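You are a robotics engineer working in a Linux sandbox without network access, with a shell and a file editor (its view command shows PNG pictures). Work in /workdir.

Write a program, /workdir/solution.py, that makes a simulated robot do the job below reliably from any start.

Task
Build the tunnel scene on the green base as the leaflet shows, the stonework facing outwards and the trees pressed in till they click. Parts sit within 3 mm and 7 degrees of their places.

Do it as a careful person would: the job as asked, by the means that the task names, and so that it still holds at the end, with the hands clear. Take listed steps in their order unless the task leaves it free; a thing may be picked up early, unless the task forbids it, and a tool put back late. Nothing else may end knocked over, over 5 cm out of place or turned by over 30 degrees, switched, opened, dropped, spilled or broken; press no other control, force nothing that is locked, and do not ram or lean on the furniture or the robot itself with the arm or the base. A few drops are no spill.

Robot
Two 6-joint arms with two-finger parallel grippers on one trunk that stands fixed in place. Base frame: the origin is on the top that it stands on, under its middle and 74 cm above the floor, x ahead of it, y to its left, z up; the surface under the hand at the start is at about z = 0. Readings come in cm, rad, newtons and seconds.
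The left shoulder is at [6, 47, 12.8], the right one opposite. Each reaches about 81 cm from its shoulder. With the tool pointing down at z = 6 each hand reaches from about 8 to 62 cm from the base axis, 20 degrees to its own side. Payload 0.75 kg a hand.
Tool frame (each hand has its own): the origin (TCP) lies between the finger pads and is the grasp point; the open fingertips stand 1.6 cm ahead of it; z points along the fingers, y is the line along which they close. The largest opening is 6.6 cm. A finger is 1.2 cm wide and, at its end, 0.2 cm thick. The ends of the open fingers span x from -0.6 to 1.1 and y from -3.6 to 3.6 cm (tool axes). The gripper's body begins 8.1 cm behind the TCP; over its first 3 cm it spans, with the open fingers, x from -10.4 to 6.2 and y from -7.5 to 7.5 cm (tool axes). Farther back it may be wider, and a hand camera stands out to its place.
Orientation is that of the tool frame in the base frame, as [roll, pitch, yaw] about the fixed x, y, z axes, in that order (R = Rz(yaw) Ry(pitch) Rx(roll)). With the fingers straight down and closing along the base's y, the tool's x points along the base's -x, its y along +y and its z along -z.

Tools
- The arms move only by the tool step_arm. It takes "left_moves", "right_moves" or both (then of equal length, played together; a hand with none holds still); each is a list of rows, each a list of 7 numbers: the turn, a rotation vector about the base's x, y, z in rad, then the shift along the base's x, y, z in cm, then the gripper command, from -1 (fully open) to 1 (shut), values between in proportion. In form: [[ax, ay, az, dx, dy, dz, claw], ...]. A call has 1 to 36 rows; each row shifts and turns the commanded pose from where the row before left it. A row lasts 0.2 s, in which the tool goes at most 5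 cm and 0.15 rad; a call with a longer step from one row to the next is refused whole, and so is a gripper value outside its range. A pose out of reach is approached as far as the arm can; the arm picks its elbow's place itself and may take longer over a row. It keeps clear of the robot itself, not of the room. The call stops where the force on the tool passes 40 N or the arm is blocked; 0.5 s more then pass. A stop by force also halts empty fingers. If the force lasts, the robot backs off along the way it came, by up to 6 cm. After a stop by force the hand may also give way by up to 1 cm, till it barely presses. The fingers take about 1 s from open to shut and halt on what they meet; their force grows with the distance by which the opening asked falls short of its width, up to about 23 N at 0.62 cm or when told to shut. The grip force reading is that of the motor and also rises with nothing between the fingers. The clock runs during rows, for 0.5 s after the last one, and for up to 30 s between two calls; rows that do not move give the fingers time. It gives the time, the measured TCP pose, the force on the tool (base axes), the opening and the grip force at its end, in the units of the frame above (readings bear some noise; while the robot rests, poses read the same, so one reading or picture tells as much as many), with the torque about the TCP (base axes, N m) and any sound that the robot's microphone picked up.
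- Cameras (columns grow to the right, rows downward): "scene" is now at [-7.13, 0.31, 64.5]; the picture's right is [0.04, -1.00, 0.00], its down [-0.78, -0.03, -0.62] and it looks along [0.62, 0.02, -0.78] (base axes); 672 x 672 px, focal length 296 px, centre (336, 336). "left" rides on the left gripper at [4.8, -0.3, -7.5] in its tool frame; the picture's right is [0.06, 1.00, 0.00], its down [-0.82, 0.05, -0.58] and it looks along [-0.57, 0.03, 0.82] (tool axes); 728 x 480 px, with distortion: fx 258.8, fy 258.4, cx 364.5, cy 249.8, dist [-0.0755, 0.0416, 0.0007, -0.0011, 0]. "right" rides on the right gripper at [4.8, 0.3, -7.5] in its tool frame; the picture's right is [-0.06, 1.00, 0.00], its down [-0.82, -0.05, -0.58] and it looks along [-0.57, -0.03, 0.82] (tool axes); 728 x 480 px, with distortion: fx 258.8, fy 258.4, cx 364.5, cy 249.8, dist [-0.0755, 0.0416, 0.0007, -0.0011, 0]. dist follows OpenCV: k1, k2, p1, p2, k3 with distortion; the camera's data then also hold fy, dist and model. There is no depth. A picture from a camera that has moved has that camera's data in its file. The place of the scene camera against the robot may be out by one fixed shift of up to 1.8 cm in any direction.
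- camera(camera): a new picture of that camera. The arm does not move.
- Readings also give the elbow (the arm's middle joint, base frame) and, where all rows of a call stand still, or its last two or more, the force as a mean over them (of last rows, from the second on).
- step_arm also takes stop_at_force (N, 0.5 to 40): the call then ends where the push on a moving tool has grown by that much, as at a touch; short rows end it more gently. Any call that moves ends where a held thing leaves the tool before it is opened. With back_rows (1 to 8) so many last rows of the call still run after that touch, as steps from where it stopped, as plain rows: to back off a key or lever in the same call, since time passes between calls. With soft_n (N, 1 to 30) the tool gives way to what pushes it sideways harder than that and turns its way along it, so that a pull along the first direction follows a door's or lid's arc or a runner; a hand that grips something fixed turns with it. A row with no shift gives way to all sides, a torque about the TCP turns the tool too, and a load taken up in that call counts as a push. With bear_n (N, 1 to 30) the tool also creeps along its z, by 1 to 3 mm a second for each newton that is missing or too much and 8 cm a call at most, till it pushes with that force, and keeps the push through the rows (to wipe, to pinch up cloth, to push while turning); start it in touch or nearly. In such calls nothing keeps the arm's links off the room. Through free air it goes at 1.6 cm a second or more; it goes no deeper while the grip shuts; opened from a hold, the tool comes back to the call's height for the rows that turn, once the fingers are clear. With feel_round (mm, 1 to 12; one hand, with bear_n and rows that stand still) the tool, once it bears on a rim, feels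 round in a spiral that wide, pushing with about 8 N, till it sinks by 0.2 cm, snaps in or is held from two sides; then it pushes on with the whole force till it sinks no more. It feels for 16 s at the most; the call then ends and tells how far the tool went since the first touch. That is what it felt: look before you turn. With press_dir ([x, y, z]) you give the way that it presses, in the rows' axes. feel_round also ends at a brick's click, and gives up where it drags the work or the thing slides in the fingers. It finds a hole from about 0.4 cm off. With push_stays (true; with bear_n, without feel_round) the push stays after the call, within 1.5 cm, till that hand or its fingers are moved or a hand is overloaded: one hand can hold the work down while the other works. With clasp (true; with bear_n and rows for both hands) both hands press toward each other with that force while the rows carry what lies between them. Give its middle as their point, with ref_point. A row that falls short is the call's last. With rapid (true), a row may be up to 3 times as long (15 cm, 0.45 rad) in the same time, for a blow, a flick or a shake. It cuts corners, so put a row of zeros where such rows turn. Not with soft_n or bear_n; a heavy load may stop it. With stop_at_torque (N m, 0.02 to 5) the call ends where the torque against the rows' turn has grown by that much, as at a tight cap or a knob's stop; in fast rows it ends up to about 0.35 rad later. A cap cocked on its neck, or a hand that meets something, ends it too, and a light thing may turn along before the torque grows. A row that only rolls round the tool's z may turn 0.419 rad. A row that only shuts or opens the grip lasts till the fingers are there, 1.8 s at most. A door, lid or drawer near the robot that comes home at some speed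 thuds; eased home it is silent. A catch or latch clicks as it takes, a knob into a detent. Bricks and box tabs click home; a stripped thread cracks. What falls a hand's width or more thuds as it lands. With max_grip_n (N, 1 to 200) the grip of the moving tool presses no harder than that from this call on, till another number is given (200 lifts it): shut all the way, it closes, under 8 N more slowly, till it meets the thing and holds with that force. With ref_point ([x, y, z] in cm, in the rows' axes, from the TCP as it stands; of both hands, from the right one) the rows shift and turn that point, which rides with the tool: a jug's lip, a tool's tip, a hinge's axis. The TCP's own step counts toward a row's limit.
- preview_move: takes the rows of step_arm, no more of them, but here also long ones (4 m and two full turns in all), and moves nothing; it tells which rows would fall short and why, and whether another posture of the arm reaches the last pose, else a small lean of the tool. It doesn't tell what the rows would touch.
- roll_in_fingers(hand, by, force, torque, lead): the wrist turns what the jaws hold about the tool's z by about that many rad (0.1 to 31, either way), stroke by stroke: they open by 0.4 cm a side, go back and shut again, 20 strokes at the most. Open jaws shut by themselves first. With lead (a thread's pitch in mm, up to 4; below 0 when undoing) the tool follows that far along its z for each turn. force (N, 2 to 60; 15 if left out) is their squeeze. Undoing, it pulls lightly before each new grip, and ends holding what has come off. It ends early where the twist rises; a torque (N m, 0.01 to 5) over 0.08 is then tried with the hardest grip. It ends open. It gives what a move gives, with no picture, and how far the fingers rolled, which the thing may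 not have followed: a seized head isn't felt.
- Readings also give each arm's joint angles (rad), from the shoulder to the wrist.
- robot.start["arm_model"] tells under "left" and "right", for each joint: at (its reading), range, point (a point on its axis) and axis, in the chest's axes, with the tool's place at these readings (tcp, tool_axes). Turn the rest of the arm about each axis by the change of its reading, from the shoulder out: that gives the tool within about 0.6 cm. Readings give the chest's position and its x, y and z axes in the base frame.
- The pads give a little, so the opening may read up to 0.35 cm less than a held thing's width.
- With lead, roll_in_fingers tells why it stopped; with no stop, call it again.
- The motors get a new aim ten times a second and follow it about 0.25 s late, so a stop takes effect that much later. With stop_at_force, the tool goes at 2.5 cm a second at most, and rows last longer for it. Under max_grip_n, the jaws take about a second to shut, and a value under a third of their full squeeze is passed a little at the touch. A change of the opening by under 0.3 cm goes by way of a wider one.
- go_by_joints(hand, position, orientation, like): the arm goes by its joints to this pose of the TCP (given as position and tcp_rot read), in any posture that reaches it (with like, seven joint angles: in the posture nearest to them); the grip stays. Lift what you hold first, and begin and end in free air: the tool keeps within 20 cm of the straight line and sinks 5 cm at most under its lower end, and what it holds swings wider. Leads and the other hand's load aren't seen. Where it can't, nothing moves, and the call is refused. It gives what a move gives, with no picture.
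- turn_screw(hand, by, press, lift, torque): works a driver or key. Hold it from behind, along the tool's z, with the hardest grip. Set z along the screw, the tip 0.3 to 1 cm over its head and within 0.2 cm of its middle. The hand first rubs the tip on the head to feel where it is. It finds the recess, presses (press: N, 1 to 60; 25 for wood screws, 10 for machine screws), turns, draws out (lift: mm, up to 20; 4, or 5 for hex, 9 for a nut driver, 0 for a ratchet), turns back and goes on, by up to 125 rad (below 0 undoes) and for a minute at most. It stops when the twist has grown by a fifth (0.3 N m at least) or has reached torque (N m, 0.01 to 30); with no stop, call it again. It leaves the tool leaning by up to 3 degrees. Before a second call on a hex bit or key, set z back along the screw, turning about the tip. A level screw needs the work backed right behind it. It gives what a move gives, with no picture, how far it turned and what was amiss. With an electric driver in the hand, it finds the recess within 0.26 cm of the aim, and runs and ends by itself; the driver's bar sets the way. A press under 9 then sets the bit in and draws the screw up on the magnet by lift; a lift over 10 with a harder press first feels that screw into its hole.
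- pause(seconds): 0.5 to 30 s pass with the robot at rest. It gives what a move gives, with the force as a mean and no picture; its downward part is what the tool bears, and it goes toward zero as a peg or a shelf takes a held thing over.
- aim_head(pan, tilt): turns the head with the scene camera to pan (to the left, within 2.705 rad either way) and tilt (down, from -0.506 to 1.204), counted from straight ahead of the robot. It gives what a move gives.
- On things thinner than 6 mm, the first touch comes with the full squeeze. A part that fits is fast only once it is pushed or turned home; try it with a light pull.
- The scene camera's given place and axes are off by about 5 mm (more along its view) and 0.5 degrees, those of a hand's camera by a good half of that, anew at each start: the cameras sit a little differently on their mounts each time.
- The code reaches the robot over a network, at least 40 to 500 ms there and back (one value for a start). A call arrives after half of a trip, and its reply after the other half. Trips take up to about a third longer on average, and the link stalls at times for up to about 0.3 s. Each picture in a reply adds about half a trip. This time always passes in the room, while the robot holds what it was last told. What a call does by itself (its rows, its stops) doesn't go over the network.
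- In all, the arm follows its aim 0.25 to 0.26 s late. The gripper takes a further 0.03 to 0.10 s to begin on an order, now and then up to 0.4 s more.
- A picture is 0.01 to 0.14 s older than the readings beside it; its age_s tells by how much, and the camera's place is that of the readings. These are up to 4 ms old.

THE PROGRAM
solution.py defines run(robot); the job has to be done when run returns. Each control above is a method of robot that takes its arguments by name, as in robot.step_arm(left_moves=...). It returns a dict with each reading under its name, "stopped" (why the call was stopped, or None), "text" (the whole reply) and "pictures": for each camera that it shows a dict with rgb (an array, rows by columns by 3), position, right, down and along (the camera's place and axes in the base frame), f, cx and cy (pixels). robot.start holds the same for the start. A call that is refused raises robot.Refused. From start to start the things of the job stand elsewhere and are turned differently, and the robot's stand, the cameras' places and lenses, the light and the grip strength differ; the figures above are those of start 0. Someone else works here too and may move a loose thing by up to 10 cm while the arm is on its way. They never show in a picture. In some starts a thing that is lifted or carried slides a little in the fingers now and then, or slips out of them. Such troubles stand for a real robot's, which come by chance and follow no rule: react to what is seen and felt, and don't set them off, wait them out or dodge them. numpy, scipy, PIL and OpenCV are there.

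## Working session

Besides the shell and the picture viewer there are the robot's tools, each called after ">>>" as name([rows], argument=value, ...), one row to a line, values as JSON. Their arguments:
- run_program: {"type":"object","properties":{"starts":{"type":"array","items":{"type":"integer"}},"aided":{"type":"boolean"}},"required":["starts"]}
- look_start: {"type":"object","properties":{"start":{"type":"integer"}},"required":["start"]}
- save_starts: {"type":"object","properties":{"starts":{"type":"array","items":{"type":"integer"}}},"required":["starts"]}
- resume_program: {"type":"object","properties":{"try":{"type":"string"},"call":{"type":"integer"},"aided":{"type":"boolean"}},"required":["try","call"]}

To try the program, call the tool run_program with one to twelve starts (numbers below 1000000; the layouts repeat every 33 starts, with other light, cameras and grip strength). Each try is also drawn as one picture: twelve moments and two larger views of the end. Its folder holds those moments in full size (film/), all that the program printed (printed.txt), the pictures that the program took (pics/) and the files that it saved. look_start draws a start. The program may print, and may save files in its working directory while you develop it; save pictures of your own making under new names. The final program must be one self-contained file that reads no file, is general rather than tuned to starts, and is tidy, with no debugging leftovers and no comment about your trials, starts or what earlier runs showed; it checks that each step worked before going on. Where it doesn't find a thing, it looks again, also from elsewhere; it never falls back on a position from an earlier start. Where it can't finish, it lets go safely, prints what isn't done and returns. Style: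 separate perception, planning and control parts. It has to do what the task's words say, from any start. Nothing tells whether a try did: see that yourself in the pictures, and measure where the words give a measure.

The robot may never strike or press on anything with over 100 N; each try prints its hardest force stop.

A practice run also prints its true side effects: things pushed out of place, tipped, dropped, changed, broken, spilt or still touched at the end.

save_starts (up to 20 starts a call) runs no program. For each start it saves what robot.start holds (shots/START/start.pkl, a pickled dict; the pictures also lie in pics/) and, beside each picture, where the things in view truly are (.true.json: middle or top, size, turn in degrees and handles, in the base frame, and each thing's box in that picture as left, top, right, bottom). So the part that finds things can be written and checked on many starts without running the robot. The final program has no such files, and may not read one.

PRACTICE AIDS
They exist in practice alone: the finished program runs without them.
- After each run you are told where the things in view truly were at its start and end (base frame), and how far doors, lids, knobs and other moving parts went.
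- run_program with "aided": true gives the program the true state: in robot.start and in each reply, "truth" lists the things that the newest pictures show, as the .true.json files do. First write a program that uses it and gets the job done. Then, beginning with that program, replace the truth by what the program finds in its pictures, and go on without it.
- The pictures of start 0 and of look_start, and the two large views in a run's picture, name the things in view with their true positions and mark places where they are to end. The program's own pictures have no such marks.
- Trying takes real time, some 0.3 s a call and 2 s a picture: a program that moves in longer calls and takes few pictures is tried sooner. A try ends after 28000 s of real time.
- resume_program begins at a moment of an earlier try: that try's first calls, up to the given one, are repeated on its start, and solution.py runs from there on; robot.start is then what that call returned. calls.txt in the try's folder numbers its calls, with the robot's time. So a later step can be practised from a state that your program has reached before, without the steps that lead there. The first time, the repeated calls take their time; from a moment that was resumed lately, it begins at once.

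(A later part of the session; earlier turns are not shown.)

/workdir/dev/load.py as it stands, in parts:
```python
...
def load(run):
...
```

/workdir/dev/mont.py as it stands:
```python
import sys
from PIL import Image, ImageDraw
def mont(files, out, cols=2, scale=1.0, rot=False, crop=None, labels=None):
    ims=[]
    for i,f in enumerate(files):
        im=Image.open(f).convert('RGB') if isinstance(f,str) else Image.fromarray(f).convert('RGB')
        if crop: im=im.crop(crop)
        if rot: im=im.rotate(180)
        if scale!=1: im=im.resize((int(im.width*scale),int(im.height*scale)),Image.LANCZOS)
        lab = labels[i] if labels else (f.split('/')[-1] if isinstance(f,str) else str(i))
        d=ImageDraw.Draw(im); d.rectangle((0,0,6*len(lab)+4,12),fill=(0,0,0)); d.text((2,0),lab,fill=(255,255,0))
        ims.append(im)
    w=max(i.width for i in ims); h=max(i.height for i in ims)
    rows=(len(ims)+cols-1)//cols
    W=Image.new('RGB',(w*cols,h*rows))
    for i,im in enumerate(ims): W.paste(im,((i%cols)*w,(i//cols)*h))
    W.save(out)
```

>>> run_program(starts=[2,22,13], aided=true)

```text
start 2: the program ran to its end; ended at 800 s after 479 calls; force stops 0; side effects: none; picture: runs/007_start2/film.png
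truly, at the start (base frame, cm): scenic base middle [29.1, 4.5, 2.2], turned -90.0 degrees; double track middle [13.2, 4.5, 2.3], turned -90.0 degrees; painted portal middle [38.0, 29.0, 5.3], turned -90.0 degrees; painted left-hand wall middle [28.0, 33.0, 3.8], turned -90.0 degrees; painted right-hand wall middle [28.0, 25.0, 3.8], turned -90.0 degrees; grassy slope middle [21.5, -16.0, 4.6], turned -90.0 degrees; double track middle [13.2, -19.5, 2.3], turned -90.0 degrees; painted portal middle [33.0, 29.0, 5.3], turned -90.0 degrees; painted left-hand wall middle [23.0, 33.0, 3.8], turned -90.0 degrees; painted right-hand wall middle [23.0, 25.0, 3.8], turned -90.0 degrees; grassy slope middle [25.3, -33.8, 3.5], turned -76.0 degrees; hollow hill middle [31.7, -23.2, 5.9], turned 173.0 degrees; lineside hut middle [4.4, -16.6, 1.4], turned -92.0 degrees; model tree middle [46.7, 31.7, 3.5], turned 110.0 degrees; model tree middle [29.2, 42.0, 3.5], turned 88.0 degrees; model tree middle [4.0, 27.6, 3.5], turned -95.0 degrees
truly, at the end (base frame, cm): scenic base middle [29.1, 4.5, 2.2], turned -90.0 degrees; double track middle [29.2, 12.0, 3.5], turned -90.0 degrees; painted portal middle [29.1, 8.4, 6.3], turned 180.0 degrees; painted left-hand wall middle [28.0, 33.0, 3.8], turned -90.0 degrees; painted right-hand wall middle [28.0, 25.0, 3.8], turned -90.0 degrees; grassy slope middle [21.4, 4.5, 6.1], turned -90.0 degrees; double track middle [29.2, -3.0, 3.5], turned -90.0 degrees; painted portal middle [29.1, 0.6, 6.3], turned 0.0 degrees; painted left-hand wall middle [21.5, 7.9, 4.8], turned 0.0 degrees; painted right-hand wall middle [21.5, 1.2, 4.8], turned -180.0 degrees; grassy slope middle [25.3, -33.8, 3.5], turned -76.0 degrees; hollow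 hill middle [30.0, 4.9, 8.1], turned -90.0 degrees; lineside hut middle [22.9, -6.0, 4.4], turned -90.0 degrees; model tree middle [46.7, 31.7, 3.5], turned 110.0 degrees; model tree middle [36.7, 16.0, 6.0], turned 87.0 degrees; model tree middle [21.6, 12.5, 4.6], turned -177.0 degrees
track w 4.88 4.88 inhand [-0.    0.03  0.04 -0.51] 0 down [-0.17  0.07  0.54] [0.0, 0.1, 1.4] end [-0.05  0.    0.    0.  ] 0 False t 103.5
track w 4.88 4.88 inhand [0.05 0.   0.02 0.24] 0 down [0.08 0.08 0.21] [2.0, 3.2, -1.1] end [0.05 0.   0.   0.  ] 0 False t 155.2
portal w 0.48 0.48 inhand [-0.07 -0.   -0.04 -0.06] 1 down [ 0.02 -0.    0.82] [5.2, -7.9, 9.2] end [0.2 0.  0.  0. ] 3 False t 212.8
portal w 0.48 0.48 inhand [ 0.03 -0.08 -0.04  0.07] 1 down [-0.09  0.12 -0.03] [3.1, -4.5, 2.1] end [-0.  0.  0. -0.] 0 False t 266.3
left-hand w 0.44 0.44 inhand [ 0.07  0.05  0.02 -0.05] 1 down [-0.07 -0.08  0.02] [-0.5, 2.8, 1.0] end [-0.   -0.02  0.    0.  ] 0 False t 348.5
right-hand w 0.44 0.44 inhand [-0.06 -0.04 -0.03 -0.03] 0 down [-0.02 -0.01  0.06] [0.4, -2.6, 1.0] end [-0.   -0.02  0.   -0.  ] 0 False t 427.2
hill w 5.72 5.72 inhand [0.16 0.46 0.23 0.02] 9 down [-0.04  0.5   1.15] [-4.2, -11.9, 1.7] end [ 0.2   0.7   0.8  -0.99] 0 False t 530.7
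slope w 2.16 2.16 inhand [-0.1   0.04  0.09  0.21] 0 down [ 0.    0.01 -0.05] [0.3, -2.6, -0.8] end [-0.   -0.    0.05  0.  ] 0 False t 608.1
hut w 2.97 2.95 inhand [ 0.06 -0.01  0.04  0.19] 0 down [-0.07 -0.    0.19] [1.3, 1.3, 5.1] end [ 0.   -0.    0.05  0.  ] 0 False t 660.7
   push [0.19 0.08 0.69] [-2.3, -0.1, 14.2] 2.44
   push [0.84 0.08 0.54] [-1.3, -4.6, 16.7] 2.44
   push [1.35 0.06 0.31] [-0.3, -4.8, 18.9] 2.42
   push [1.68 0.03 0.11] [-0.8, -7.1, 21.3] 2.42
   push [ 1.99 -0.03 -0.15] [-2.1, -10.2, 22.6] 2.42
   push [ 2.32 -0.07 -0.44] [-1.3, -11.6, 23.4] 2.4

tree w 2.44 2.44 inhand [-0.07  0.01 -0.02 -4.98] 0 down [0.04 0.06 0.71] [-0.2, -2.2, 10.8] end [  2.5   -0.5   -1.4  -86.55] 90 False t 730.9
   push [-0.06 -0.04 -0.02] [3.3, -4.2, 9.0] 2.44
   push [-0.02 -0.04 -0.03] [-0.6, -1.0, 13.8] 2.44
   push [-0.01 -0.01 -0.03] [-2.2, 1.6, 16.0] 2.44
   push [ 0.02 -0.01 -0.04] [-3.6, 4.3, 22.3] 2.44
   push [ 0.07  0.02 -0.12] [-7.1, 6.7, 26.5] 2.44
   push [ 0.24  0.02 -0.53] [-7.2, 6.7, 26.5] 2.44

tree w 2.44 2.44 inhand [  0.01   0.1    0.08 177.32] 1 down [-0.08 -0.04 -0.02] [2.1, -3.0, 1.8] end [  0.     0.1    0.   176.09] 0 False t 795.1

start 22: the program ran to its end; ended at 841 s after 497 calls; force stops 0; side effects: none; picture: runs/007_start22/film.png
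truly, at the start (base frame, cm): scenic base middle [29.1, 4.5, 2.2], turned -90.0 degrees; double track middle [13.2, 4.5, 2.3], turned -90.0 degrees; painted portal middle [38.0, 29.0, 5.3], turned -90.0 degrees; painted left-hand wall middle [28.0, 33.0, 3.8], turned -90.0 degrees; painted right-hand wall middle [28.0, 25.0, 3.8], turned -90.0 degrees; grassy slope middle [30.2, -15.2, 4.6], turned 167.0 degrees; double track middle [13.2, -19.5, 2.3], turned -90.0 degrees; painted portal middle [33.0, 29.0, 5.3], turned -90.0 degrees; painted left-hand wall middle [23.0, 33.0, 3.8], turned -90.0 degrees; painted right-hand wall middle [23.0, 25.0, 3.8], turned -90.0 degrees; grassy slope middle [27.8, -26.6, 4.6], turned -8.0 degrees; hollow hill middle [3.8, -17.8, 4.8], turned -123.0 degrees; lineside hut middle [21.0, -22.5, 2.5], turned -21.0 degrees; model tree middle [6.6, 28.0, 3.5], turned -10.0 degrees; model tree middle [17.9, 38.8, 3.5], turned -165.0 degrees; model tree middle [18.4, 44.2, 3.5], turned 91.0 degrees
truly, at the end (base frame, cm): scenic base middle [29.1, 4.5, 2.2], turned -90.0 degrees; double track middle [29.0, 12.0, 3.7], turned -90.0 degrees; painted portal middle [29.1, 7.9, 6.3], turned -180.0 degrees; painted left-hand wall middle [28.0, 33.0, 3.8], turned -90.0 degrees; painted right-hand wall middle [28.0, 25.0, 3.8], turned -90.0 degrees; grassy slope middle [20.8, 5.2, 7.0], turned -93.0 degrees; double track middle [29.1, -3.0, 3.5], turned -90.0 degrees; painted portal middle [29.1, 0.6, 6.3], turned 0.0 degrees; painted left-hand wall middle [21.5, 8.1, 4.8], turned 0.0 degrees; painted right-hand wall middle [22.6, 2.9, 3.6], turned -178.0 degrees; grassy slope middle [27.8, -26.6, 4.6], turned -8.0 degrees; hollow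 hill middle [25.1, -44.8, 4.8], turned 175.0 degrees; lineside hut middle [22.9, -6.0, 4.4], turned -90.0 degrees; model tree middle [22.9, 13.0, 4.6], turned -1.0 degrees; model tree middle [17.9, 38.8, 3.5], turned -165.0 degrees; model tree middle [18.4, 44.2, 3.5], turned 91.0 degrees
track w 4.88 4.88 inhand [-0.07 -0.02  0.06  0.22] 0 down [-0.19 -0.05  0.51] [-1.0, 1.5, -2.6] end [-0.05 -0.2   0.2   0.  ] 3 False t 111.2
track w 4.88 4.88 inhand [0.02 0.02 0.05 0.  ] 0 down [-0.01  0.12  0.2 ] [1.3, 3.0, 0.9] end [0.05 0.   0.   0.  ] 0 False t 165.6
portal w 0.51 0.51 inhand [-0.01  0.03 -0.05  0.42] 1 down [-0.09 -0.02 -0.01] [-2.3, 4.9, -2.8] end [0. 0. 0. 0.] 0 False t 227.4
portal w 0.51 0.51 inhand [-0.01 -0.01 -0.03  0.14] 1 down [0.05 0.12 0.56] [-0.7, -0.2, 5.6] end [-0.  0.  0. -0.] 0 False t 291.1
left-hand w 0.44 0.44 inhand [-0.08  0.02  0.05  0.25] 1 down [ 0.02 -0.05  0.06] [0.3, 0.9, 0.8] end [-0.   -0.02  0.    0.  ] 0 False t 352.9
right-hand w 0.44 0.44 inhand [-0.09  0.13 -0.08  1.02] 19 down [0.05 0.29 0.68] [1.4, -3.3, 9.6] end [-0.4   0.48  0.6   3.98] 18 False t 444.6
SETBACK hill t: 504.9
left_position: [27.24, 19.46, 12.97]
left_tcp_rot: [3.107, 0.583, 1.56]
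left_contact_force: [-0.9, -1.3, 0.2]
left_moment: [0.04, -0.05, 0.11]
left_opening: 6.6
left_grasp_force: 0.1
left_joint angles: [0.677, -0.202, 0.0, 2.25, 0.62, 0.782, -1.272]
left_elbow: [5.81, 47.1, 43.42]
right_pos
slope w 2.2 2.18 inhand [ 0.06  0.08  0.08 -0.  ] 0 down [-0.51  0.12  1.23] [-2.8, -8.4, 4.6] end [-0.8  -0.6   0.95 -0.99] 15 False t 608.3
hut w 3.08 3.08 inhand [ 0.09 -0.03  0.03  0.04] 0 down [-0.06  0.1   0.04] [-0.4, -1.0, -0.9] end [ 0.   -0.    0.05  0.  ] 0 False t 671.4
   push [0.18 0.53 0.66] [-3.1, 3.5, 14.5] 2.42
   push [0.7  0.59 0.58] [-2.4, 2.0, 18.3] 2.42
   push [1.13 0.69 0.44] [-0.5, -1.8, 21.5] 2.4
   push [1.61 0.74 0.26] [-1.1, -3.9, 23.4] 2.4
   push [1.95 0.72 0.02] [-1.6, -6.9, 24.5] 2.4
   push [ 2.29  0.72 -0.3 ] [-0.2, -8.8, 23.2] 2.4

tree w 2.42 2.42 inhand [ 0.07  0.39  0.08 77.69] 2 down [0.16 0.48 0.67] [-1.7, 2.1, 7.9] end [ 2.    0.8  -1.4  88.54] 90 False t 751.5
   push [-1.89 -2.31  4.75] [4.7, -4.9, 1.9] 0.0
   push [-1.8  -2.23  4.41] [2.2, -3.3, 2.4] 0.0
   push [-1.85 -2.32  3.94] [3.8, -3.7, 1.7] 0.0
   push [-1.84 -2.29  3.46] [2.5, -3.5, 2.0] 0.0
   push [-1.91 -2.41  2.83] [3.5, -3.9, 2.2] 0.0
   push [-1.85 -2.33  2.44] [1.9, -2.6, 2.4] 0.0

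tree w 0.0 0.0 inhand [  4.21 -12.35  -7.89  88.56] 90 down [-1.97 -2.39  5.14] [-0.6, -0.6, -0.4] end [  3.   -13.7   -1.4   88.54] 90 False t 839.7

start 13: the program ran to its end; ended at 676 s after 423 calls; force stops 1, the hardest at 40 N; side effects: none; picture: runs/007_start13/film.png
truly, at the start (base frame, cm): scenic base middle [29.1, 4.5, 2.2], turned -90.0 degrees; double track middle [13.2, 4.5, 2.3], turned -90.0 degrees; painted portal middle [38.0, 29.0, 5.3], turned -90.0 degrees; painted left-hand wall middle [28.0, 33.0, 3.8], turned -90.0 degrees; painted right-hand wall middle [28.0, 25.0, 3.8], turned -90.0 degrees; grassy slope middle [24.3, -32.9, 3.5], turned 6.0 degrees; double track middle [13.2, -19.5, 2.3], turned -90.0 degrees; painted portal middle [33.0, 29.0, 5.3], turned -90.0 degrees; painted left-hand wall middle [23.0, 33.0, 3.8], turned -90.0 degrees; painted right-hand wall middle [23.0, 25.0, 3.8], turned -90.0 degrees; grassy slope middle [43.6, -25.9, 3.7], turned -169.0 degrees; hollow hill middle [22.0, -19.5, 5.9], turned -149.0 degrees; lineside hut middle [37.2, -33.8, 1.4], turned -151.0 degrees; model tree middle [23.3, 39.4, 3.5], turned 100.0 degrees; model tree middle [2.4, 30.8, 1.3], turned -157.0 degrees; model tree middle [18.2, 40.6, 3.5], turned -7.0 degrees
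truly, at the end (base frame, cm): scenic base middle [29.1, 4.5, 2.2], turned -90.0 degrees; double track middle [29.1, 11.9, 3.5], turned -90.0 degrees; painted portal middle [29.1, 8.4, 6.3], turned 180.0 degrees; painted left-hand wall middle [28.0, 33.0, 3.8], turned -90.0 degrees; painted right-hand wall middle [28.0, 25.0, 3.8], turned -90.0 degrees; grassy slope middle [14.8, -2.0, 5.5], turned -80.0 degrees; double track middle [29.5, -3.0, 3.7], turned -91.0 degrees; painted portal middle [29.1, 0.6, 6.3], turned 0.0 degrees; painted left-hand wall middle [21.5, 7.9, 4.8], turned -1.0 degrees; painted right-hand wall middle [21.4, 3.5, 3.6], turned -179.0 degrees; grassy slope middle [43.7, -25.9, 3.7], turned -170.0 degrees; hollow hill middle [29.1, 4.5, 7.3], turned -90.0 degrees; lineside hut middle [37.2, -33.8, 1.4], turned -151.0 degrees; model tree middle [36.6, 16.0, 6.0], turned 103.0 degrees; model tree middle [2.4, 30.8, 1.3], turned -157.0 degrees; model tree middle [18.2, 40.6, 3.5], turned -7.0 degrees
track w 4.9 4.9 inhand [-0.11 -0.04  0.05  0.04] 0 down [-0.12  0.08  0.57] [-2.7, 4.0, -1.6] end [-0.05  0.    0.    0.  ] 0 False t 101.5
track w 4.9 4.9 inhand [0.01 0.14 0.05 0.1 ] 1 down [0.03 0.3  0.21] [-1.1, -2.7, 1.6] end [-0.05  0.4   0.2   0.  ] 4 False t 171.4
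portal w 0.51 0.51 inhand [-0.13 -0.01  0.03  0.02] 1 down [ 0.02  0.1  -0.01] [-3.4, 5.0, -2.0] end [0. 0. 0. 0.] 0 False t 231.3
portal w 0.51 0.51 inhand [0.1  0.05 0.07 0.05] 1 down [-0.1  -0.02 -0.02] [-2.1, 2.3, 0.6] end [-0.1  0.   0.  -0. ] 0 False t 278.7
left-hand w 0.45 0.45 inhand [-0.05  0.02  0.16  0.21] 0 down [-0.09 -0.09 -0.07] [-3.2, 4.2, -1.0] end [-0.   -0.02  0.    0.  ] 0 False t 338.1
right-hand w 0.46 0.45 inhand [ 0.07 -0.01  0.1   0.2 ] 1 down [0.24 0.15 0.69] [-0.2, 1.2, 7.9] end [-2.4  -0.12 -1.2   0.99] 90 False t 419.6
hill w 5.77 5.75 inhand [-0.08 -0.02  0.77 -0.51] 2 down [ 0.3   0.19 -0.22] [5.7, 12.7, 5.7] end [0. 0. 0. 0.] 0 False t 534.0
slope w 2.18 2.17 inhand [ 0.56 -0.04  0.09  0.58] 9 down [ 2.44 -0.66 19.21] [6.7, 25.5, 20.5] end [ 6.5  -6.6  -0.55  9.95] 45 False t 607.5
SETBACK hut t: 610.3
left_position: [25.32, 39.64, 26.06]
left_tcp_rot: [-3.12, -0.017, -3.122]
left_contact_force: [-1.7, 0.3, -1.8]
left_moment: [-0.09, -0.11, 0.01]
left_opening: 6.6
left_grasp_force: 0.1
left_joint angles: [0.339, -0.49, 0.0, 1.929, 0.026, 1.712, 0.361]
left_elbow: [-2.39, 50.0, 42.11]
righ
   push [0.14 0.1  0.  ] [1.2, -1.7, 8.6] 2.43
   push [ 0.14  0.11 -0.01] [0.1, 1.7, 12.9] 2.43
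   push [ 0.17  0.13 -0.02] [-1.5, 2.1, 16.8] 2.43
   push [ 0.19  0.14 -0.05] [-4.5, 4.2, 22.7] 2.43
   push [ 0.3   0.19 -0.31] [-4.9, 3.9, 22.7] 2.44
   push [ 0.45  0.18 -0.69] [-5.6, 5.5, 24.0] 2.43

tree w 2.44 2.42 inhand [  -0.04   -0.01   -0.   -169.25] 1 down [0.15 0.1  0.  ] [-1.3, 2.2, -3.6] end [   0.      0.      0.   -166.14] 0 False t 671.2
```

View /workdir/runs/007_start13/film.png

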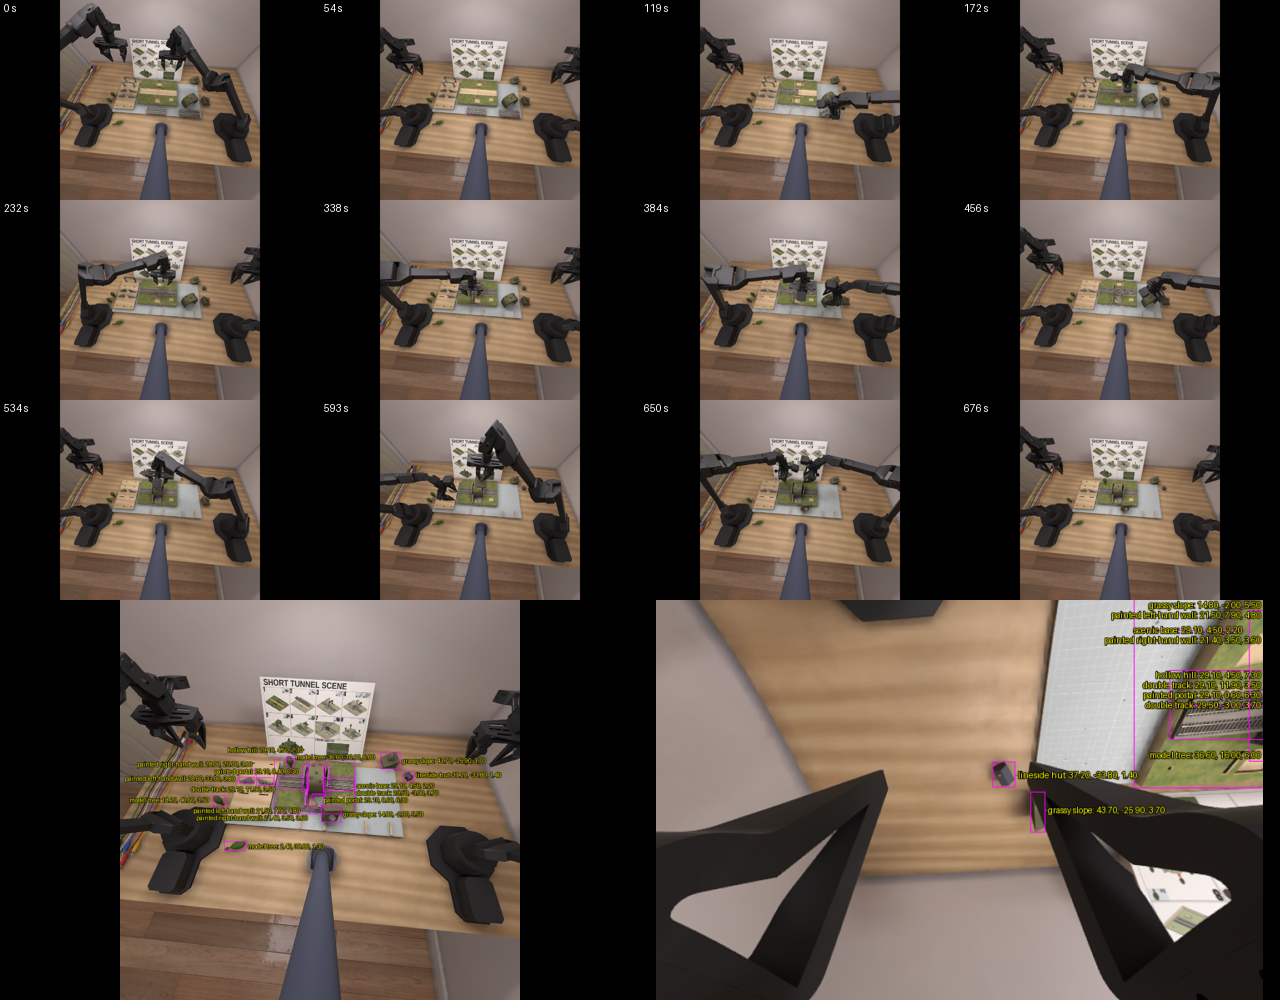

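```bash
cd /workdir && cat > dev/t17.py <<'E'
from dv import *
import re,collections
for run in ('runs/007_start2','runs/007_start22','runs/007_start13'):
    L=pickle.load(open(run+'/log.pkl','rb')); print(run); last=None; tag=None
    for i,(n,k,d) in enumerate(L[1:]):
        if n=='step_arm':
            extra=[l for l in d['text'].split('\n') if not re.match(r'(t:|left_|right_|chest|head pan)',l)]
            if extra: print('  ',i,d['t'],tag,extra,d['stopped'],[k for k in d if not re.match(r'(t$|left_|right_|chest|head pan|text|stopped|pictures|truth|follow|trim)',k)])
        elif d.get('tag'): tag=d['tag']
        elif 'scene' in d['pictures']:
            s=[(t['centre'],t['tilt']) for t in d['truth'] if 'portal' in t['name']]
            if s!=last: print('      ',tag,s); last=s
E
python dev/t17.py
```

```text
runs/007_start2
   0 2.5 None ["left joints allow a turn about the tool's z of: [3.316, -2.618]"] None ["left joints allow a turn about the tool's z of"]
   1 4.9 None ["right joints allow a turn about the tool's z of: [2.618, -3.316]"] None ["right joints allow a turn about the tool's z of"]
   2 8.9 None ["left joints allow a turn about the tool's z of: [2.443, -3.491]"] None ["left joints allow a turn about the tool's z of"]
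   4 13.5 cal ["left joints allow a turn about the tool's z of: [4.014, -1.92]"] None ["left joints allow a turn about the tool's z of"]
   6 20.3 cal ["left joints allow a turn about the tool's z of: [0.873, -5.061]"] None ["left joints allow a turn about the tool's z of"]
   8 24.9 cal ["left joints allow a turn about the tool's z of: [2.269, -3.84]"] None ["left joints allow a turn about the tool's z of"]
   10 29.7 cal ["left joints allow a turn about the tool's z of: [3.316, -2.618]"] None ["left joints allow a turn about the tool's z of"]
   11 33.6 cal ["right joints allow a turn about the tool's z of: [3.491, -2.443]"] None ["right joints allow a turn about the tool's z of"]
   13 38.2 cal ["right joints allow a turn about the tool's z of: [1.92, -4.014]"] None ["right joints allow a turn about the tool's z of"]
   15 45.1 cal ["right joints allow a turn about the tool's z of: [5.061, -0.873]"] None ["right joints allow a turn about the tool's z of"]
   17 49.5 cal ["right joints allow a turn about the tool's z of: [3.665, -2.269]"] None ["right joints allow a turn about the tool's z of"]
   19 54.4 cal ["right joints allow a turn about the tool's z of: [2.618, -3.316]"] None ["right joints allow a turn about the tool's z of"]
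       cal [([38.0, 29.0, 5.3], 0), ([33.0, 29.0, 5.3], 0)]
   21 59.4 cal ["left joints allow a turn about the tool's z of: [2.793, -3.142]"] None ["left joints allow a turn about the tool's z of"]
   24 61.7 ('track', 'pre') ["left joints allow a turn about the tool's z of: [2.793, -3.142]"] None ["left joints allow a turn about the tool's z of"]
   25 63.3 ('track', 'pre') ["left joints allow a turn about the tool's z of: [2.793, -3.142]"] None ["left joints allow a turn about the tool's z of"]
   26 64.9 ('track', 'pre') ["left joints allow a turn about the tool's z of: [2.967, -3.142]"] None ["left joints allow a turn about the tool's z of"]
   27 66.9 ('track', 'pre') ["left joints allow a turn about the tool's z of: [2.793, -3.142]"] None ["left joints allow a turn about the tool's z of"]
   28 68.5 ('track', 'pre') ["left joints allow a turn about the tool's z of: [2.793, -3.142]"] None ["left joints allow a turn about the tool's z of"]
   29 70.0 ('track', 'pre') ["left joints allow a turn about the tool's z of: [2.793, -3.142]"] None ["left joints allow a turn about the tool's z of"]
   30 71.6 ('track', 'pre') ["left joints allow a turn about the tool's z of: [2.967, -3.142]"] None ["left joints allow a turn about the tool's z of"]
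   31 73.2 ('track', 'pre') ["left joints allow a turn about the tool's z of: [2.967, -3.142]"] None ["left joints allow a turn about the tool's z of"]
   32 74.8 ('track', 'pre') ["left joints allow a turn about the tool's z of: [2.967, -3.142]"] None ["left joints allow a turn about the tool's z of"]
   34 77.3 ('track', 'shut') ["left joints allow a turn about the tool's z of: [2.967, -3.142]"] None ["left joints allow a turn about the tool's z of"]
   36 80.7 ('track', 'lifted') ["left joints allow a turn about the tool's z of: [2.443, -3.491]"] None ["left joints allow a turn about the tool's z of"]
   37 85.1 ('track', 'lifted') ["right joints allow a turn about the tool's z of: [4.014, -2.094]"] None ["right joints allow a turn about the tool's z of"]
   38 86.7 ('track', 'lifted') ["left joints allow a turn about the tool's z of: [2.443, -3.491]"] None ["left joints allow a turn about the tool's z of"]
   39 88.3 ('track', 'lifted') ["left joints allow a turn about the tool's z of: [2.443, -3.491]"] None ["left joints allow a turn about the tool's z of"]
   40 89.9 ('track', 'lifted') ["left joints allow a turn about the tool's z of: [2.443, -3.491]"] None ["left joints allow a turn about the tool's z of"]
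   44 93.0 ('track', 'watch') ["left joints allow a turn about the tool's z of: [2.443, -3.491]"] None ["left joints allow a turn about the tool's z of"]
   46 95.0 ('track', 'in') ["left joints allow a turn about the tool's z of: [2.443, -3.491]"] None ["left joints allow a turn about the tool's z of"]
   47 97.1 ('track', 'in') ["left joints allow a turn about the tool's z of: [2.443, -3.491]"] None ["left joints allow a turn about the tool's z of"]
   48 98.3 ('track', 'in') ["left joints allow a turn about the tool's z of: [2.443, -3.491]"] None ["left joints allow a turn about the tool's z of"]
   51 103.5 ('track', 'after2') ["right joints allow a turn about the tool's z of: [2.618, -3.316]"] None ["right joints allow a turn about the tool's z of"]
   53 108.3 ('track', 'after2') ["left joints allow a turn about the tool's z of: [3.316, -2.618]"] None ["left joints allow a turn about the tool's z of"]
   55 113.3 ('track', 'after2') ["right joints allow a turn about the tool's z of: [3.316, -2.618]"] None ["right joints allow a turn about the tool's z of"]
   58 115.3 ('track', 'pre') ["right joints allow a turn about the tool's z of: [3.316, -2.618]"] None ["right joints allow a turn about the tool's z of"]
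   59 116.9 ('track', 'pre') ["right joints allow a turn about the tool's z of: [3.316, -2.618]"] None ["right joints allow a turn about the tool's z of"]
   60 118.5 ('track', 'pre') ["right joints allow a turn about the tool's z of: [3.316, -2.618]"] None ["right joints allow a turn about the tool's z of"]
   61 120.1 ('track', 'pre') ["right joints allow a turn about the tool's z of: [3.316, -2.618]"] None ["right joints allow a turn about the tool's z of"]
   62 122.1 ('track', 'pre') ["right joints allow a turn about the tool's z of: [3.316, -2.618]"] None ["right joints allow a turn about the tool's z of"]
   63 123.7 ('track', 'pre') ["right joints allow a turn about the tool's z of: [3.316, -2.618]"] None ["right joints allow a turn about the tool's z of"]
   64 125.3 ('track', 'pre') ["right joints allow a turn about the tool's z of: [3.316, -2.618]"] None ["right joints allow a turn about the tool's z of"]
   65 127.0 ('track', 'pre') ["right joints allow a turn about the tool's z of: [3.316, -2.618]"] None ["right joints allow a turn about the tool's z of"]
   67 129.6 ('track', 'shut') ["right joints allow a turn about the tool's z of: [3.316, -2.618]"] None ["right joints allow a turn about the tool's z of"]
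   69 133.6 ('track', 'lifted') ["right joints allow a turn about the tool's z of: [3.491, -2.443]"] None ["right joints allow a turn about the tool's z of"]
   70 138.0 ('track', 'lifted') ["left joints allow a turn about the tool's z of: [1.92, -4.014]"] None ["left joints allow a turn about the tool's z of"]
   71 139.7 ('track', 'lifted') ["right joints allow a turn about the tool's z of: [3.491, -2.443]"] None ["right joints allow a turn about the tool's z of"]
   72 141.2 ('track', 'lifted') ["right joints allow a turn about the tool's z of: [3.491, -2.443]"] None ["right joints allow a turn about the tool's z of"]
   76 144.5 ('track', 'watch') ["right joints allow a turn about the tool's z of: [3.491, -2.443]"] None ["right joints allow a turn about the tool's z of"]
   78 146.4 ('track', 'in') ["right joints allow a turn about the tool's z of: [3.491, -2.443]"] None ["right joints allow a turn about the tool's z of"]
   79 148.6 ('track', 'in') ["right joints allow a turn about the tool's z of: [3.491, -2.443]"] None ["right joints allow a turn about the tool's z of"]
   80 150.0 ('track', 'in') ["right joints allow a turn about the tool's z of: [3.491, -2.443]"] None ["right joints allow a turn about the tool's z of"]
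   83 155.2 ('track', 'after2') ["left joints allow a turn about the tool's z of: [3.316, -2.618]"] None ["left joints allow a turn about the tool's z of"]
   85 160.1 ('track', 'after2') ["right joints allow a turn about the tool's z of: [2.618, -3.316]"] None ["right joints allow a turn about the tool's z of"]
   87 164.6 ('track', 'after2') ["left joints allow a turn about the tool's z of: [2.094, -3.84]"] None ["left joints allow a turn about the tool's z of"]
   90 167.3 ('portal', 'pre') ["left joints allow a turn about the tool's z of: [2.094, -3.84]"] None ["left joints allow a turn about the tool's z of"]
   91 168.9 ('portal', 'pre') ["left joints allow a turn about the tool's z of: [2.094, -3.84]"] None ["left joints allow a turn about the tool's z of"]
   92 170.4 ('portal', 'pre') ["left joints allow a turn about the tool's z of: [2.094, -3.84]"] None ["left joints allow a turn about the tool's z of"]
   93 172.0 ('portal', 'pre') ["left joints allow a turn about the tool's z of: [2.094, -3.84]"] None ["left joints allow a turn about the tool's z of"]
   94 173.7 ('portal', 'pre') ["left joints allow a turn about the tool's z of: [2.094, -3.84]"] None ["left joints allow a turn about the tool's z of"]
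   95 175.3 ('portal', 'pre') ["left joints allow a turn about the tool's z of: [2.094, -3.84]"] None ["left joints allow a turn about the tool's z of"]
   96 177.2 ('portal', 'pre') ["left joints allow a turn about the tool's z of: [2.094, -3.84]"] None ["left joints allow a turn about the tool's z of"]
   97 178.9 ('portal', 'pre') ["left joints allow a turn about the tool's z of: [2.094, -3.84]"] None ["left joints allow a turn about the tool's z of"]
   98 180.5 ('portal', 'pre') ["left joints allow a turn about the tool's z of: [2.094, -3.84]"] None ["left joints allow a turn about the tool's z of"]
   99 182.1 ('portal', 'pre') ["left joints allow a turn about the tool's z of: [2.094, -3.84]"] None ["left joints allow a turn about the tool's z of"]
   101 184.7 ('portal', 'shut') ["left joints allow a turn about the tool's z of: [2.094, -3.84]"] None ["left joints allow a turn about the tool's z of"]
   103 189.8 ('portal', 'lifted') ["left joints allow a turn about the tool's z of: [4.189, -1.745]"] None ["left joints allow a turn about the tool's z of"]
   104 194.3 ('portal', 'lifted') ["right joints allow a turn about the tool's z of: [4.189, -1.745]"] None ["right joints allow a turn about the tool's z of"]
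   105 195.9 ('portal', 'lifted') ["left joints allow a turn about the tool's z of: [4.189, -1.745]"] None ["left joints allow a turn about the tool's z of"]
   106 197.5 ('portal', 'lifted') ["left joints allow a turn about the tool's z of: [4.189, -1.745]"] None ["left joints allow a turn about the tool's z of"]
       ('portal', 'watch') [([38.0, 29.0, 5.3], 0), ([29.0, 1.2, 7.7], 1)]
   110 201.2 ('portal', 'watch') ["left joints allow a turn about the tool's z of: [4.189, -1.745]"] None ["left joints allow a turn about the tool's z of"]
   112 203.1 ('portal', 'in') ["left joints allow a turn about the tool's z of: [4.189, -1.745]"] None ["left joints allow a turn about the tool's z of"]
   113 205.3 ('portal', 'in') ["left joints allow a turn about the tool's z of: [4.189, -1.745]"] None ["left joints allow a turn about the tool's z of"]
   114 207.4 ('portal', 'in') ["left joints allow a turn about the tool's z of: [4.189, -1.745]"] None ["left joints allow a turn about the tool's z of"]
   117 212.8 ('portal', 'after2') ["right joints allow a turn about the tool's z of: [2.618, -3.316]"] None ["right joints allow a turn about the tool's z of"]
       ('portal', 'after2') [([38.0, 29.0, 5.3], 0), ([29.1, 0.9, 6.3], 3)]
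   120 218.2 ('portal', 'after2') ["left joints allow a turn about the tool's z of: [1.92, -4.014]"] None ["left joints allow a turn about the tool's z of"]
   123 220.9 ('portal', 'pre') ["left joints allow a turn about the tool's z of: [1.92, -4.014]"] None ["left joints allow a turn about the tool's z of"]
   124 222.5 ('portal', 'pre') ["left joints allow a turn about the tool's z of: [1.92, -4.014]"] None ["left joints allow a turn about the tool's z of"]
   125 224.1 ('portal', 'pre') ["left joints allow a turn about the tool's z of: [1.92, -4.014]"] None ["left joints allow a turn about the tool's z of"]
   126 226.2 ('portal', 'pre') ["left joints allow a turn about the tool's z of: [1.92, -4.014]"] None ["left joints allow a turn about the tool's z of"]
   127 227.7 ('portal', 'pre') ["left joints allow a turn about the tool's z of: [1.92, -4.014]"] None ["left joints allow a turn about the tool's z of"]
   128 229.4 ('portal', 'pre') ["left joints allow a turn about the tool's z of: [1.92, -4.014]"] None ["left joints allow a turn about the tool's z of"]
   130 232.0 ('portal', 'shut') ["left joints allow a turn about the tool's z of: [1.92, -4.014]"] None ["left joints allow a turn about the tool's z of"]
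   132 237.0 ('portal', 'lifted') ["left joints allow a turn about the tool's z of: [0.873, -5.061]"] None ["left joints allow a turn about the tool's z of"]
   133 241.4 ('portal', 'lifted') ["right joints allow a turn about the tool's z of: [4.014, -1.92]"] None ["right joints allow a turn about the tool's z of"]
   134 243.1 ('portal', 'lifted') ["left joints allow a turn about the tool's z of: [0.873, -5.061]"] None ["left joints allow a turn about the tool's z of"]
   135 244.7 ('portal', 'lifted') ["left joints allow a turn about the tool's z of: [0.873, -5.061]"] None ["left joints allow a turn about the tool's z of"]
   136 246.3 ('portal', 'lifted') ["left joints allow a turn about the tool's z of: [0.873, -5.061]"] None ["left joints allow a turn about the tool's z of"]
   137 247.9 ('portal', 'lifted') ["left joints allow a turn about the tool's z of: [0.873, -5.061]"] None ["left joints allow a turn about the tool's z of"]
   138 249.6 ('portal', 'lifted') ["left joints allow a turn about the tool's z of: [0.873, -5.061]"] None ["left joints allow a turn about the tool's z of"]
   139 251.2 ('portal', 'lifted') ["left joints allow a turn about the tool's z of: [0.873, -5.061]"] None ["left joints allow a turn about the tool's z of"]
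       ('portal', 'watch') [([29.0, 7.9, 7.2], 1), ([29.1, 0.9, 6.3], 3)]
   143 254.7 ('portal', 'watch') ["left joints allow a turn about the tool's z of: [0.873, -5.061]"] None ["left joints allow a turn about the tool's z of"]
   145 256.9 ('portal', 'in') ["left joints allow a turn about the tool's z of: [0.873, -5.061]"] None ["left joints allow a turn about the tool's z of"]
   146 259.1 ('portal', 'in') ["left joints allow a turn about the tool's z of: [0.873, -5.061]"] None ["left joints allow a turn about the tool's z of"]
   147 261.0 ('portal', 'in') ["left joints allow a turn about the tool's z of: [0.873, -5.061]"] None ["left joints allow a turn about the tool's z of"]
   150 266.3 ('portal', 'after2') ["right joints allow a turn about the tool's z of: [2.618, -3.316]"] None ["right joints allow a turn about the tool's z of"]
< truncated lines 103-977 >
...joints allow a turn about the tool's z of: [1.745, -4.189]"] None ['right hand out of reach, approached as far as the arm can', "right joints allow a turn about the tool's z of"]
   346 574.2 ('slope', 'lifted') ['right hand out of reach, approached as far as the arm can: row 1 (row 1: the arm is stretched; short by 2.2 cm and 0.035 rad)', "right joints allow a turn about the tool's z of: [1.745, -4.189]"] None ['right hand out of reach, approached as far as the arm can', "right joints allow a turn about the tool's z of"]
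   347 575.1 ('slope', 'lifted') ['right hand out of reach, approached as far as the arm can: row 1 (row 1: the arm is stretched; short by 2.1 cm and 0.035 rad)', "right joints allow a turn about the tool's z of: [1.745, -4.189]"] None ['right hand out of reach, approached as far as the arm can', "right joints allow a turn about the tool's z of"]
   348 576.0 ('slope', 'lifted') ['right hand out of reach, approached as far as the arm can: row 1 (row 1: the arm is stretched; short by 2.6 cm and 0.035 rad)', "right joints allow a turn about the tool's z of: [1.745, -4.189]"] None ['right hand out of reach, approached as far as the arm can', "right joints allow a turn about the tool's z of"]
   349 577.0 ('slope', 'lifted') ['right hand out of reach, approached as far as the arm can: row 1 (row 1: the arm is stretched; short by 3.9 cm and 0.052 rad)', "right joints allow a turn about the tool's z of: [1.745, -4.189]"] None ['right hand out of reach, approached as far as the arm can', "right joints allow a turn about the tool's z of"]
   350 577.9 ('slope', 'lifted') ['right hand out of reach, approached as far as the arm can: row 1 (row 1: the arm is stretched; short by 2.3 cm and 0.035 rad)', "right joints allow a turn about the tool's z of: [1.745, -4.189]"] None ['right hand out of reach, approached as far as the arm can', "right joints allow a turn about the tool's z of"]
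   351 578.8 ('slope', 'lifted') ['right hand out of reach, approached as far as the arm can: row 1 (row 1: the arm is stretched; short by 3.0 cm and 0.052 rad)', "right joints allow a turn about the tool's z of: [1.745, -4.189]"] None ['right hand out of reach, approached as far as the arm can', "right joints allow a turn about the tool's z of"]
   352 580.3 ('slope', 'lifted') ['right hand out of reach, approached as far as the arm can: row 1 (row 1: the arm is stretched; short by 4.1 cm and 0.017 rad)', "right joints allow a turn about the tool's z of: [1.745, -4.189]"] None ['right hand out of reach, approached as far as the arm can', "right joints allow a turn about the tool's z of"]
   353 581.2 ('slope', 'lifted') ['right hand out of reach, approached as far as the arm can: row 1 (row 1: the arm is stretched; short by 3.3 cm and 0.052 rad)', "right joints allow a turn about the tool's z of: [1.745, -4.189]"] None ['right hand out of reach, approached as far as the arm can', "right joints allow a turn about the tool's z of"]
   354 582.2 ('slope', 'lifted') ['right hand out of reach, approached as far as the arm can: row 1 (row 1: the arm is stretched; short by 3.2 cm and 0.052 rad)', "right joints allow a turn about the tool's z of: [1.745, -4.189]"] None ['right hand out of reach, approached as far as the arm can', "right joints allow a turn about the tool's z of"]
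   355 583.1 ('slope', 'lifted') ['right hand out of reach, approached as far as the arm can: row 1 (row 1: the arm is stretched; short by 3.7 cm and 0.07 rad)', "right joints allow a turn about the tool's z of: [1.745, -4.189]"] None ['right hand out of reach, approached as far as the arm can', "right joints allow a turn about the tool's z of"]
   356 584.1 ('slope', 'lifted') ['right hand out of reach, approached as far as the arm can: row 1 (row 1: the arm is stretched; short by 3.8 cm and 0.07 rad)', "right joints allow a turn about the tool's z of: [1.745, -4.189]"] None ['right hand out of reach, approached as far as the arm can', "right joints allow a turn about the tool's z of"]
   357 585.0 ('slope', 'lifted') ['right hand out of reach, approached as far as the arm can: row 1 (row 1: the arm is stretched; short by 3.8 cm and 0.07 rad)', "right joints allow a turn about the tool's z of: [1.745, -4.189]"] None ['right hand out of reach, approached as far as the arm can', "right joints allow a turn about the tool's z of"]
   358 585.9 ('slope', 'lifted') ['right hand out of reach, approached as far as the arm can: row 1 (row 1: the arm is stretched; short by 3.6 cm and 0.07 rad)', "right joints allow a turn about the tool's z of: [1.745, -4.189]"] None ['right hand out of reach, approached as far as the arm can', "right joints allow a turn about the tool's z of"]
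   359 586.9 ('slope', 'lifted') ['right hand out of reach, approached as far as the arm can: row 1 (row 1: the arm is stretched; short by 4.5 cm and 0.035 rad)', "right joints allow a turn about the tool's z of: [1.745, -4.189]"] None ['right hand out of reach, approached as far as the arm can', "right joints allow a turn about the tool's z of"]
   360 587.9 ('slope', 'lifted') ['right hand out of reach, approached as far as the arm can: row 1 (row 1: the arm is stretched; short by 4.4 cm and 0.087 rad)', "right joints allow a turn about the tool's z of: [1.745, -4.189]"] None ['right hand out of reach, approached as far as the arm can', "right joints allow a turn about the tool's z of"]
   361 588.8 ('slope', 'lifted') ['right hand out of reach, approached as far as the arm can: row 1 (row 1: the arm is stretched; short by 4.2 cm and 0.087 rad)', "right joints allow a turn about the tool's z of: [1.745, -4.189]"] None ['right hand out of reach, approached as far as the arm can', "right joints allow a turn about the tool's z of"]
   362 589.7 ('slope', 'lifted') ['right hand out of reach, approached as far as the arm can: row 1 (row 1: the arm is stretched; short by 4.3 cm and 0.087 rad)', "right joints allow a turn about the tool's z of: [1.745, -4.189]"] None ['right hand out of reach, approached as far as the arm can', "right joints allow a turn about the tool's z of"]
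   363 590.7 ('slope', 'lifted') ['right hand out of reach, approached as far as the arm can: row 1 (row 1: the arm is stretched; short by 4.4 cm and 0.087 rad)', "right joints allow a turn about the tool's z of: [1.745, -4.189]"] None ['right hand out of reach, approached as far as the arm can', "right joints allow a turn about the tool's z of"]
   364 591.6 ('slope', 'lifted') ['right hand out of reach, approached as far as the arm can: row 1 (row 1: the arm is stretched; short by 4.4 cm and 0.087 rad)', "right joints allow a turn about the tool's z of: [1.745, -4.189]"] None ['right hand out of reach, approached as far as the arm can', "right joints allow a turn about the tool's z of"]
   368 593.6 ('slope', 'watch') ['right hand out of reach, approached as far as the arm can: row 1 (row 1: the arm is stretched; short by 3.6 cm and 0.087 rad)', "right joints allow a turn about the tool's z of: [1.745, -4.189]"] None ['right hand out of reach, approached as far as the arm can', "right joints allow a turn about the tool's z of"]
   369 597.6 ('slope', 'watch') ["right joints allow a turn about the tool's z of: [1.745, -4.189]"] None ["right joints allow a turn about the tool's z of"]
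   371 599.2 ('slope', 'in') ["right joints allow a turn about the tool's z of: [1.745, -4.189]", 'heard: thud'] None ["right joints allow a turn about the tool's z of", 'heard']
   372 600.7 ('slope', 'in') ['right hand out of reach, approached as far as the arm can: row 2 (row 2: the arm is stretched; short by 4.8 cm and 0.017 rad)', "right joints allow a turn about the tool's z of: [1.745, -4.189]"] None ['right hand out of reach, approached as far as the arm can', "right joints allow a turn about the tool's z of"]
   373 602.2 ('slope', 'in') ["right joints allow a turn about the tool's z of: [1.745, -4.189]"] None ["right joints allow a turn about the tool's z of"]
   376 607.5 ('slope', 'after2') ["left joints allow a turn about the tool's z of: [3.316, -2.618]"] None ["left joints allow a turn about the tool's z of"]
   379 610.3 ('slope', 'after2') ["right joints allow a turn about the tool's z of: [1.745, -4.189]", 'stops so far: 1, the hardest at 40 N', 'stopped in row 7 (right hand): the force on the tool passed its limit at 40 N (the readings are from after the stop); the commanded pose is now the measured one'] stopped in row 7 (right hand): the force on the tool passed its limit at 40 N (the readings are from after the stop); the commanded pose is now the measured one ["right joints allow a turn about the tool's z of", 'stops so far']
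   380 611.4 ('slope', 'after2') ["right joints allow a turn about the tool's z of: [1.745, -4.189]", 'stops so far: 1, the hardest at 40 N'] None ["right joints allow a turn about the tool's z of", 'stops so far']
   381 613.0 ('slope', 'after2') ["left joints allow a turn about the tool's z of: [3.316, -2.618]", 'stops so far: 1, the hardest at 40 N'] None ["left joints allow a turn about the tool's z of", 'stops so far']
   382 616.3 ('slope', 'after2') ["right joints allow a turn about the tool's z of: [2.618, -3.316]", 'stops so far: 1, the hardest at 40 N'] None ["right joints allow a turn about the tool's z of", 'stops so far']
   383 617.9 ('slope', 'after2') ["right joints allow a turn about the tool's z of: [2.618, -3.316]", 'stops so far: 1, the hardest at 40 N'] None ["right joints allow a turn about the tool's z of", 'stops so far']
   386 622.9 ('slope', 'after2') ["left joints allow a turn about the tool's z of: [1.92, -4.189]", 'stops so far: 1, the hardest at 40 N'] None ["left joints allow a turn about the tool's z of", 'stops so far']
   389 624.9 ('tree', 'pre') ["left joints allow a turn about the tool's z of: [1.92, -4.189]", 'stops so far: 1, the hardest at 40 N'] None ["left joints allow a turn about the tool's z of", 'stops so far']
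   390 626.5 ('tree', 'pre') ["left joints allow a turn about the tool's z of: [1.92, -4.189]", 'stops so far: 1, the hardest at 40 N'] None ["left joints allow a turn about the tool's z of", 'stops so far']
   391 628.0 ('tree', 'pre') ["left joints allow a turn about the tool's z of: [1.92, -4.189]", 'stops so far: 1, the hardest at 40 N'] None ["left joints allow a turn about the tool's z of", 'stops so far']
   392 629.5 ('tree', 'pre') ["left joints allow a turn about the tool's z of: [1.92, -4.189]", 'stops so far: 1, the hardest at 40 N'] None ["left joints allow a turn about the tool's z of", 'stops so far']
   393 631.5 ('tree', 'pre') ["left joints allow a turn about the tool's z of: [1.92, -4.189]", 'stops so far: 1, the hardest at 40 N'] None ["left joints allow a turn about the tool's z of", 'stops so far']
   394 633.0 ('tree', 'pre') ["left joints allow a turn about the tool's z of: [1.92, -4.189]", 'stops so far: 1, the hardest at 40 N'] None ["left joints allow a turn about the tool's z of", 'stops so far']
   395 634.5 ('tree', 'pre') ["left joints allow a turn about the tool's z of: [1.92, -4.189]", 'stops so far: 1, the hardest at 40 N'] None ["left joints allow a turn about the tool's z of", 'stops so far']
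   396 636.1 ('tree', 'pre') ["left joints allow a turn about the tool's z of: [1.92, -4.189]", 'stops so far: 1, the hardest at 40 N'] None ["left joints allow a turn about the tool's z of", 'stops so far']
   398 638.4 ('tree', 'shut') ["left joints allow a turn about the tool's z of: [1.92, -4.189]", 'stops so far: 1, the hardest at 40 N'] None ["left joints allow a turn about the tool's z of", 'stops so far']
   400 642.6 ('tree', 'lifted') ["left joints allow a turn about the tool's z of: [2.269, -3.84]", 'stops so far: 1, the hardest at 40 N'] None ["left joints allow a turn about the tool's z of", 'stops so far']
   401 647.0 ('tree', 'lifted') ["right joints allow a turn about the tool's z of: [4.014, -2.094]", 'stops so far: 1, the hardest at 40 N'] None ["right joints allow a turn about the tool's z of", 'stops so far']
   402 648.6 ('tree', 'lifted') ["left joints allow a turn about the tool's z of: [2.269, -3.84]", 'stops so far: 1, the hardest at 40 N'] None ["left joints allow a turn about the tool's z of", 'stops so far']
   406 651.9 ('tree', 'watch') ["left joints allow a turn about the tool's z of: [2.269, -3.84]", 'heard: snap', 'stops so far: 1, the hardest at 40 N'] None ["left joints allow a turn about the tool's z of", 'heard', 'stops so far']
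   408 653.4 ('tree', 'in') ["left joints allow a turn about the tool's z of: [2.269, -3.84]", 'stops so far: 1, the hardest at 40 N'] None ["left joints allow a turn about the tool's z of", 'stops so far']
   409 654.5 ('tree', 'in') ["left joints allow a turn about the tool's z of: [2.269, -3.84]", 'stops so far: 1, the hardest at 40 N'] None ["left joints allow a turn about the tool's z of", 'stops so far']
   410 655.6 ('tree', 'in') ["left joints allow a turn about the tool's z of: [2.269, -3.84]", 'stops so far: 1, the hardest at 40 N'] None ["left joints allow a turn about the tool's z of", 'stops so far']
   411 656.7 ('tree', 'in') ["left joints allow a turn about the tool's z of: [2.269, -3.84]", 'stops so far: 1, the hardest at 40 N'] None ["left joints allow a turn about the tool's z of", 'stops so far']
   412 657.9 ('tree', 'in') ["left joints allow a turn about the tool's z of: [2.269, -3.84]", 'stops so far: 1, the hardest at 40 N'] None ["left joints allow a turn about the tool's z of", 'stops so far']
   413 659.0 ('tree', 'in') ["left joints allow a turn about the tool's z of: [2.269, -3.84]", 'stops so far: 1, the hardest at 40 N'] None ["left joints allow a turn about the tool's z of", 'stops so far']
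   414 660.5 ('tree', 'in') ["left joints allow a turn about the tool's z of: [2.269, -3.84]", 'stops so far: 1, the hardest at 40 N'] None ["left joints allow a turn about the tool's z of", 'stops so far']
   415 661.6 ('tree', 'in') ["left joints allow a turn about the tool's z of: [2.269, -3.84]", 'stops so far: 1, the hardest at 40 N'] None ["left joints allow a turn about the tool's z of", 'stops so far']
   416 663.8 ('tree', 'in') ["left joints allow a turn about the tool's z of: [2.269, -3.84]", 'stops so far: 1, the hardest at 40 N'] None ["left joints allow a turn about the tool's z of", 'stops so far']
   417 666.1 ('tree', 'in') ["left joints allow a turn about the tool's z of: [2.269, -3.84]", 'stops so far: 1, the hardest at 40 N'] None ["left joints allow a turn about the tool's z of", 'stops so far']
   420 671.2 ('tree', 'after2') ["right joints allow a turn about the tool's z of: [2.618, -3.316]", 'stops so far: 1, the hardest at 40 N'] None ["right joints allow a turn about the tool's z of", 'stops so far']
   422 675.9 ('tree', 'after2') ["left joints allow a turn about the tool's z of: [3.316, -2.618]", 'stops so far: 1, the hardest at 40 N'] None ["left joints allow a turn about the tool's z of", 'stops so far']
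```

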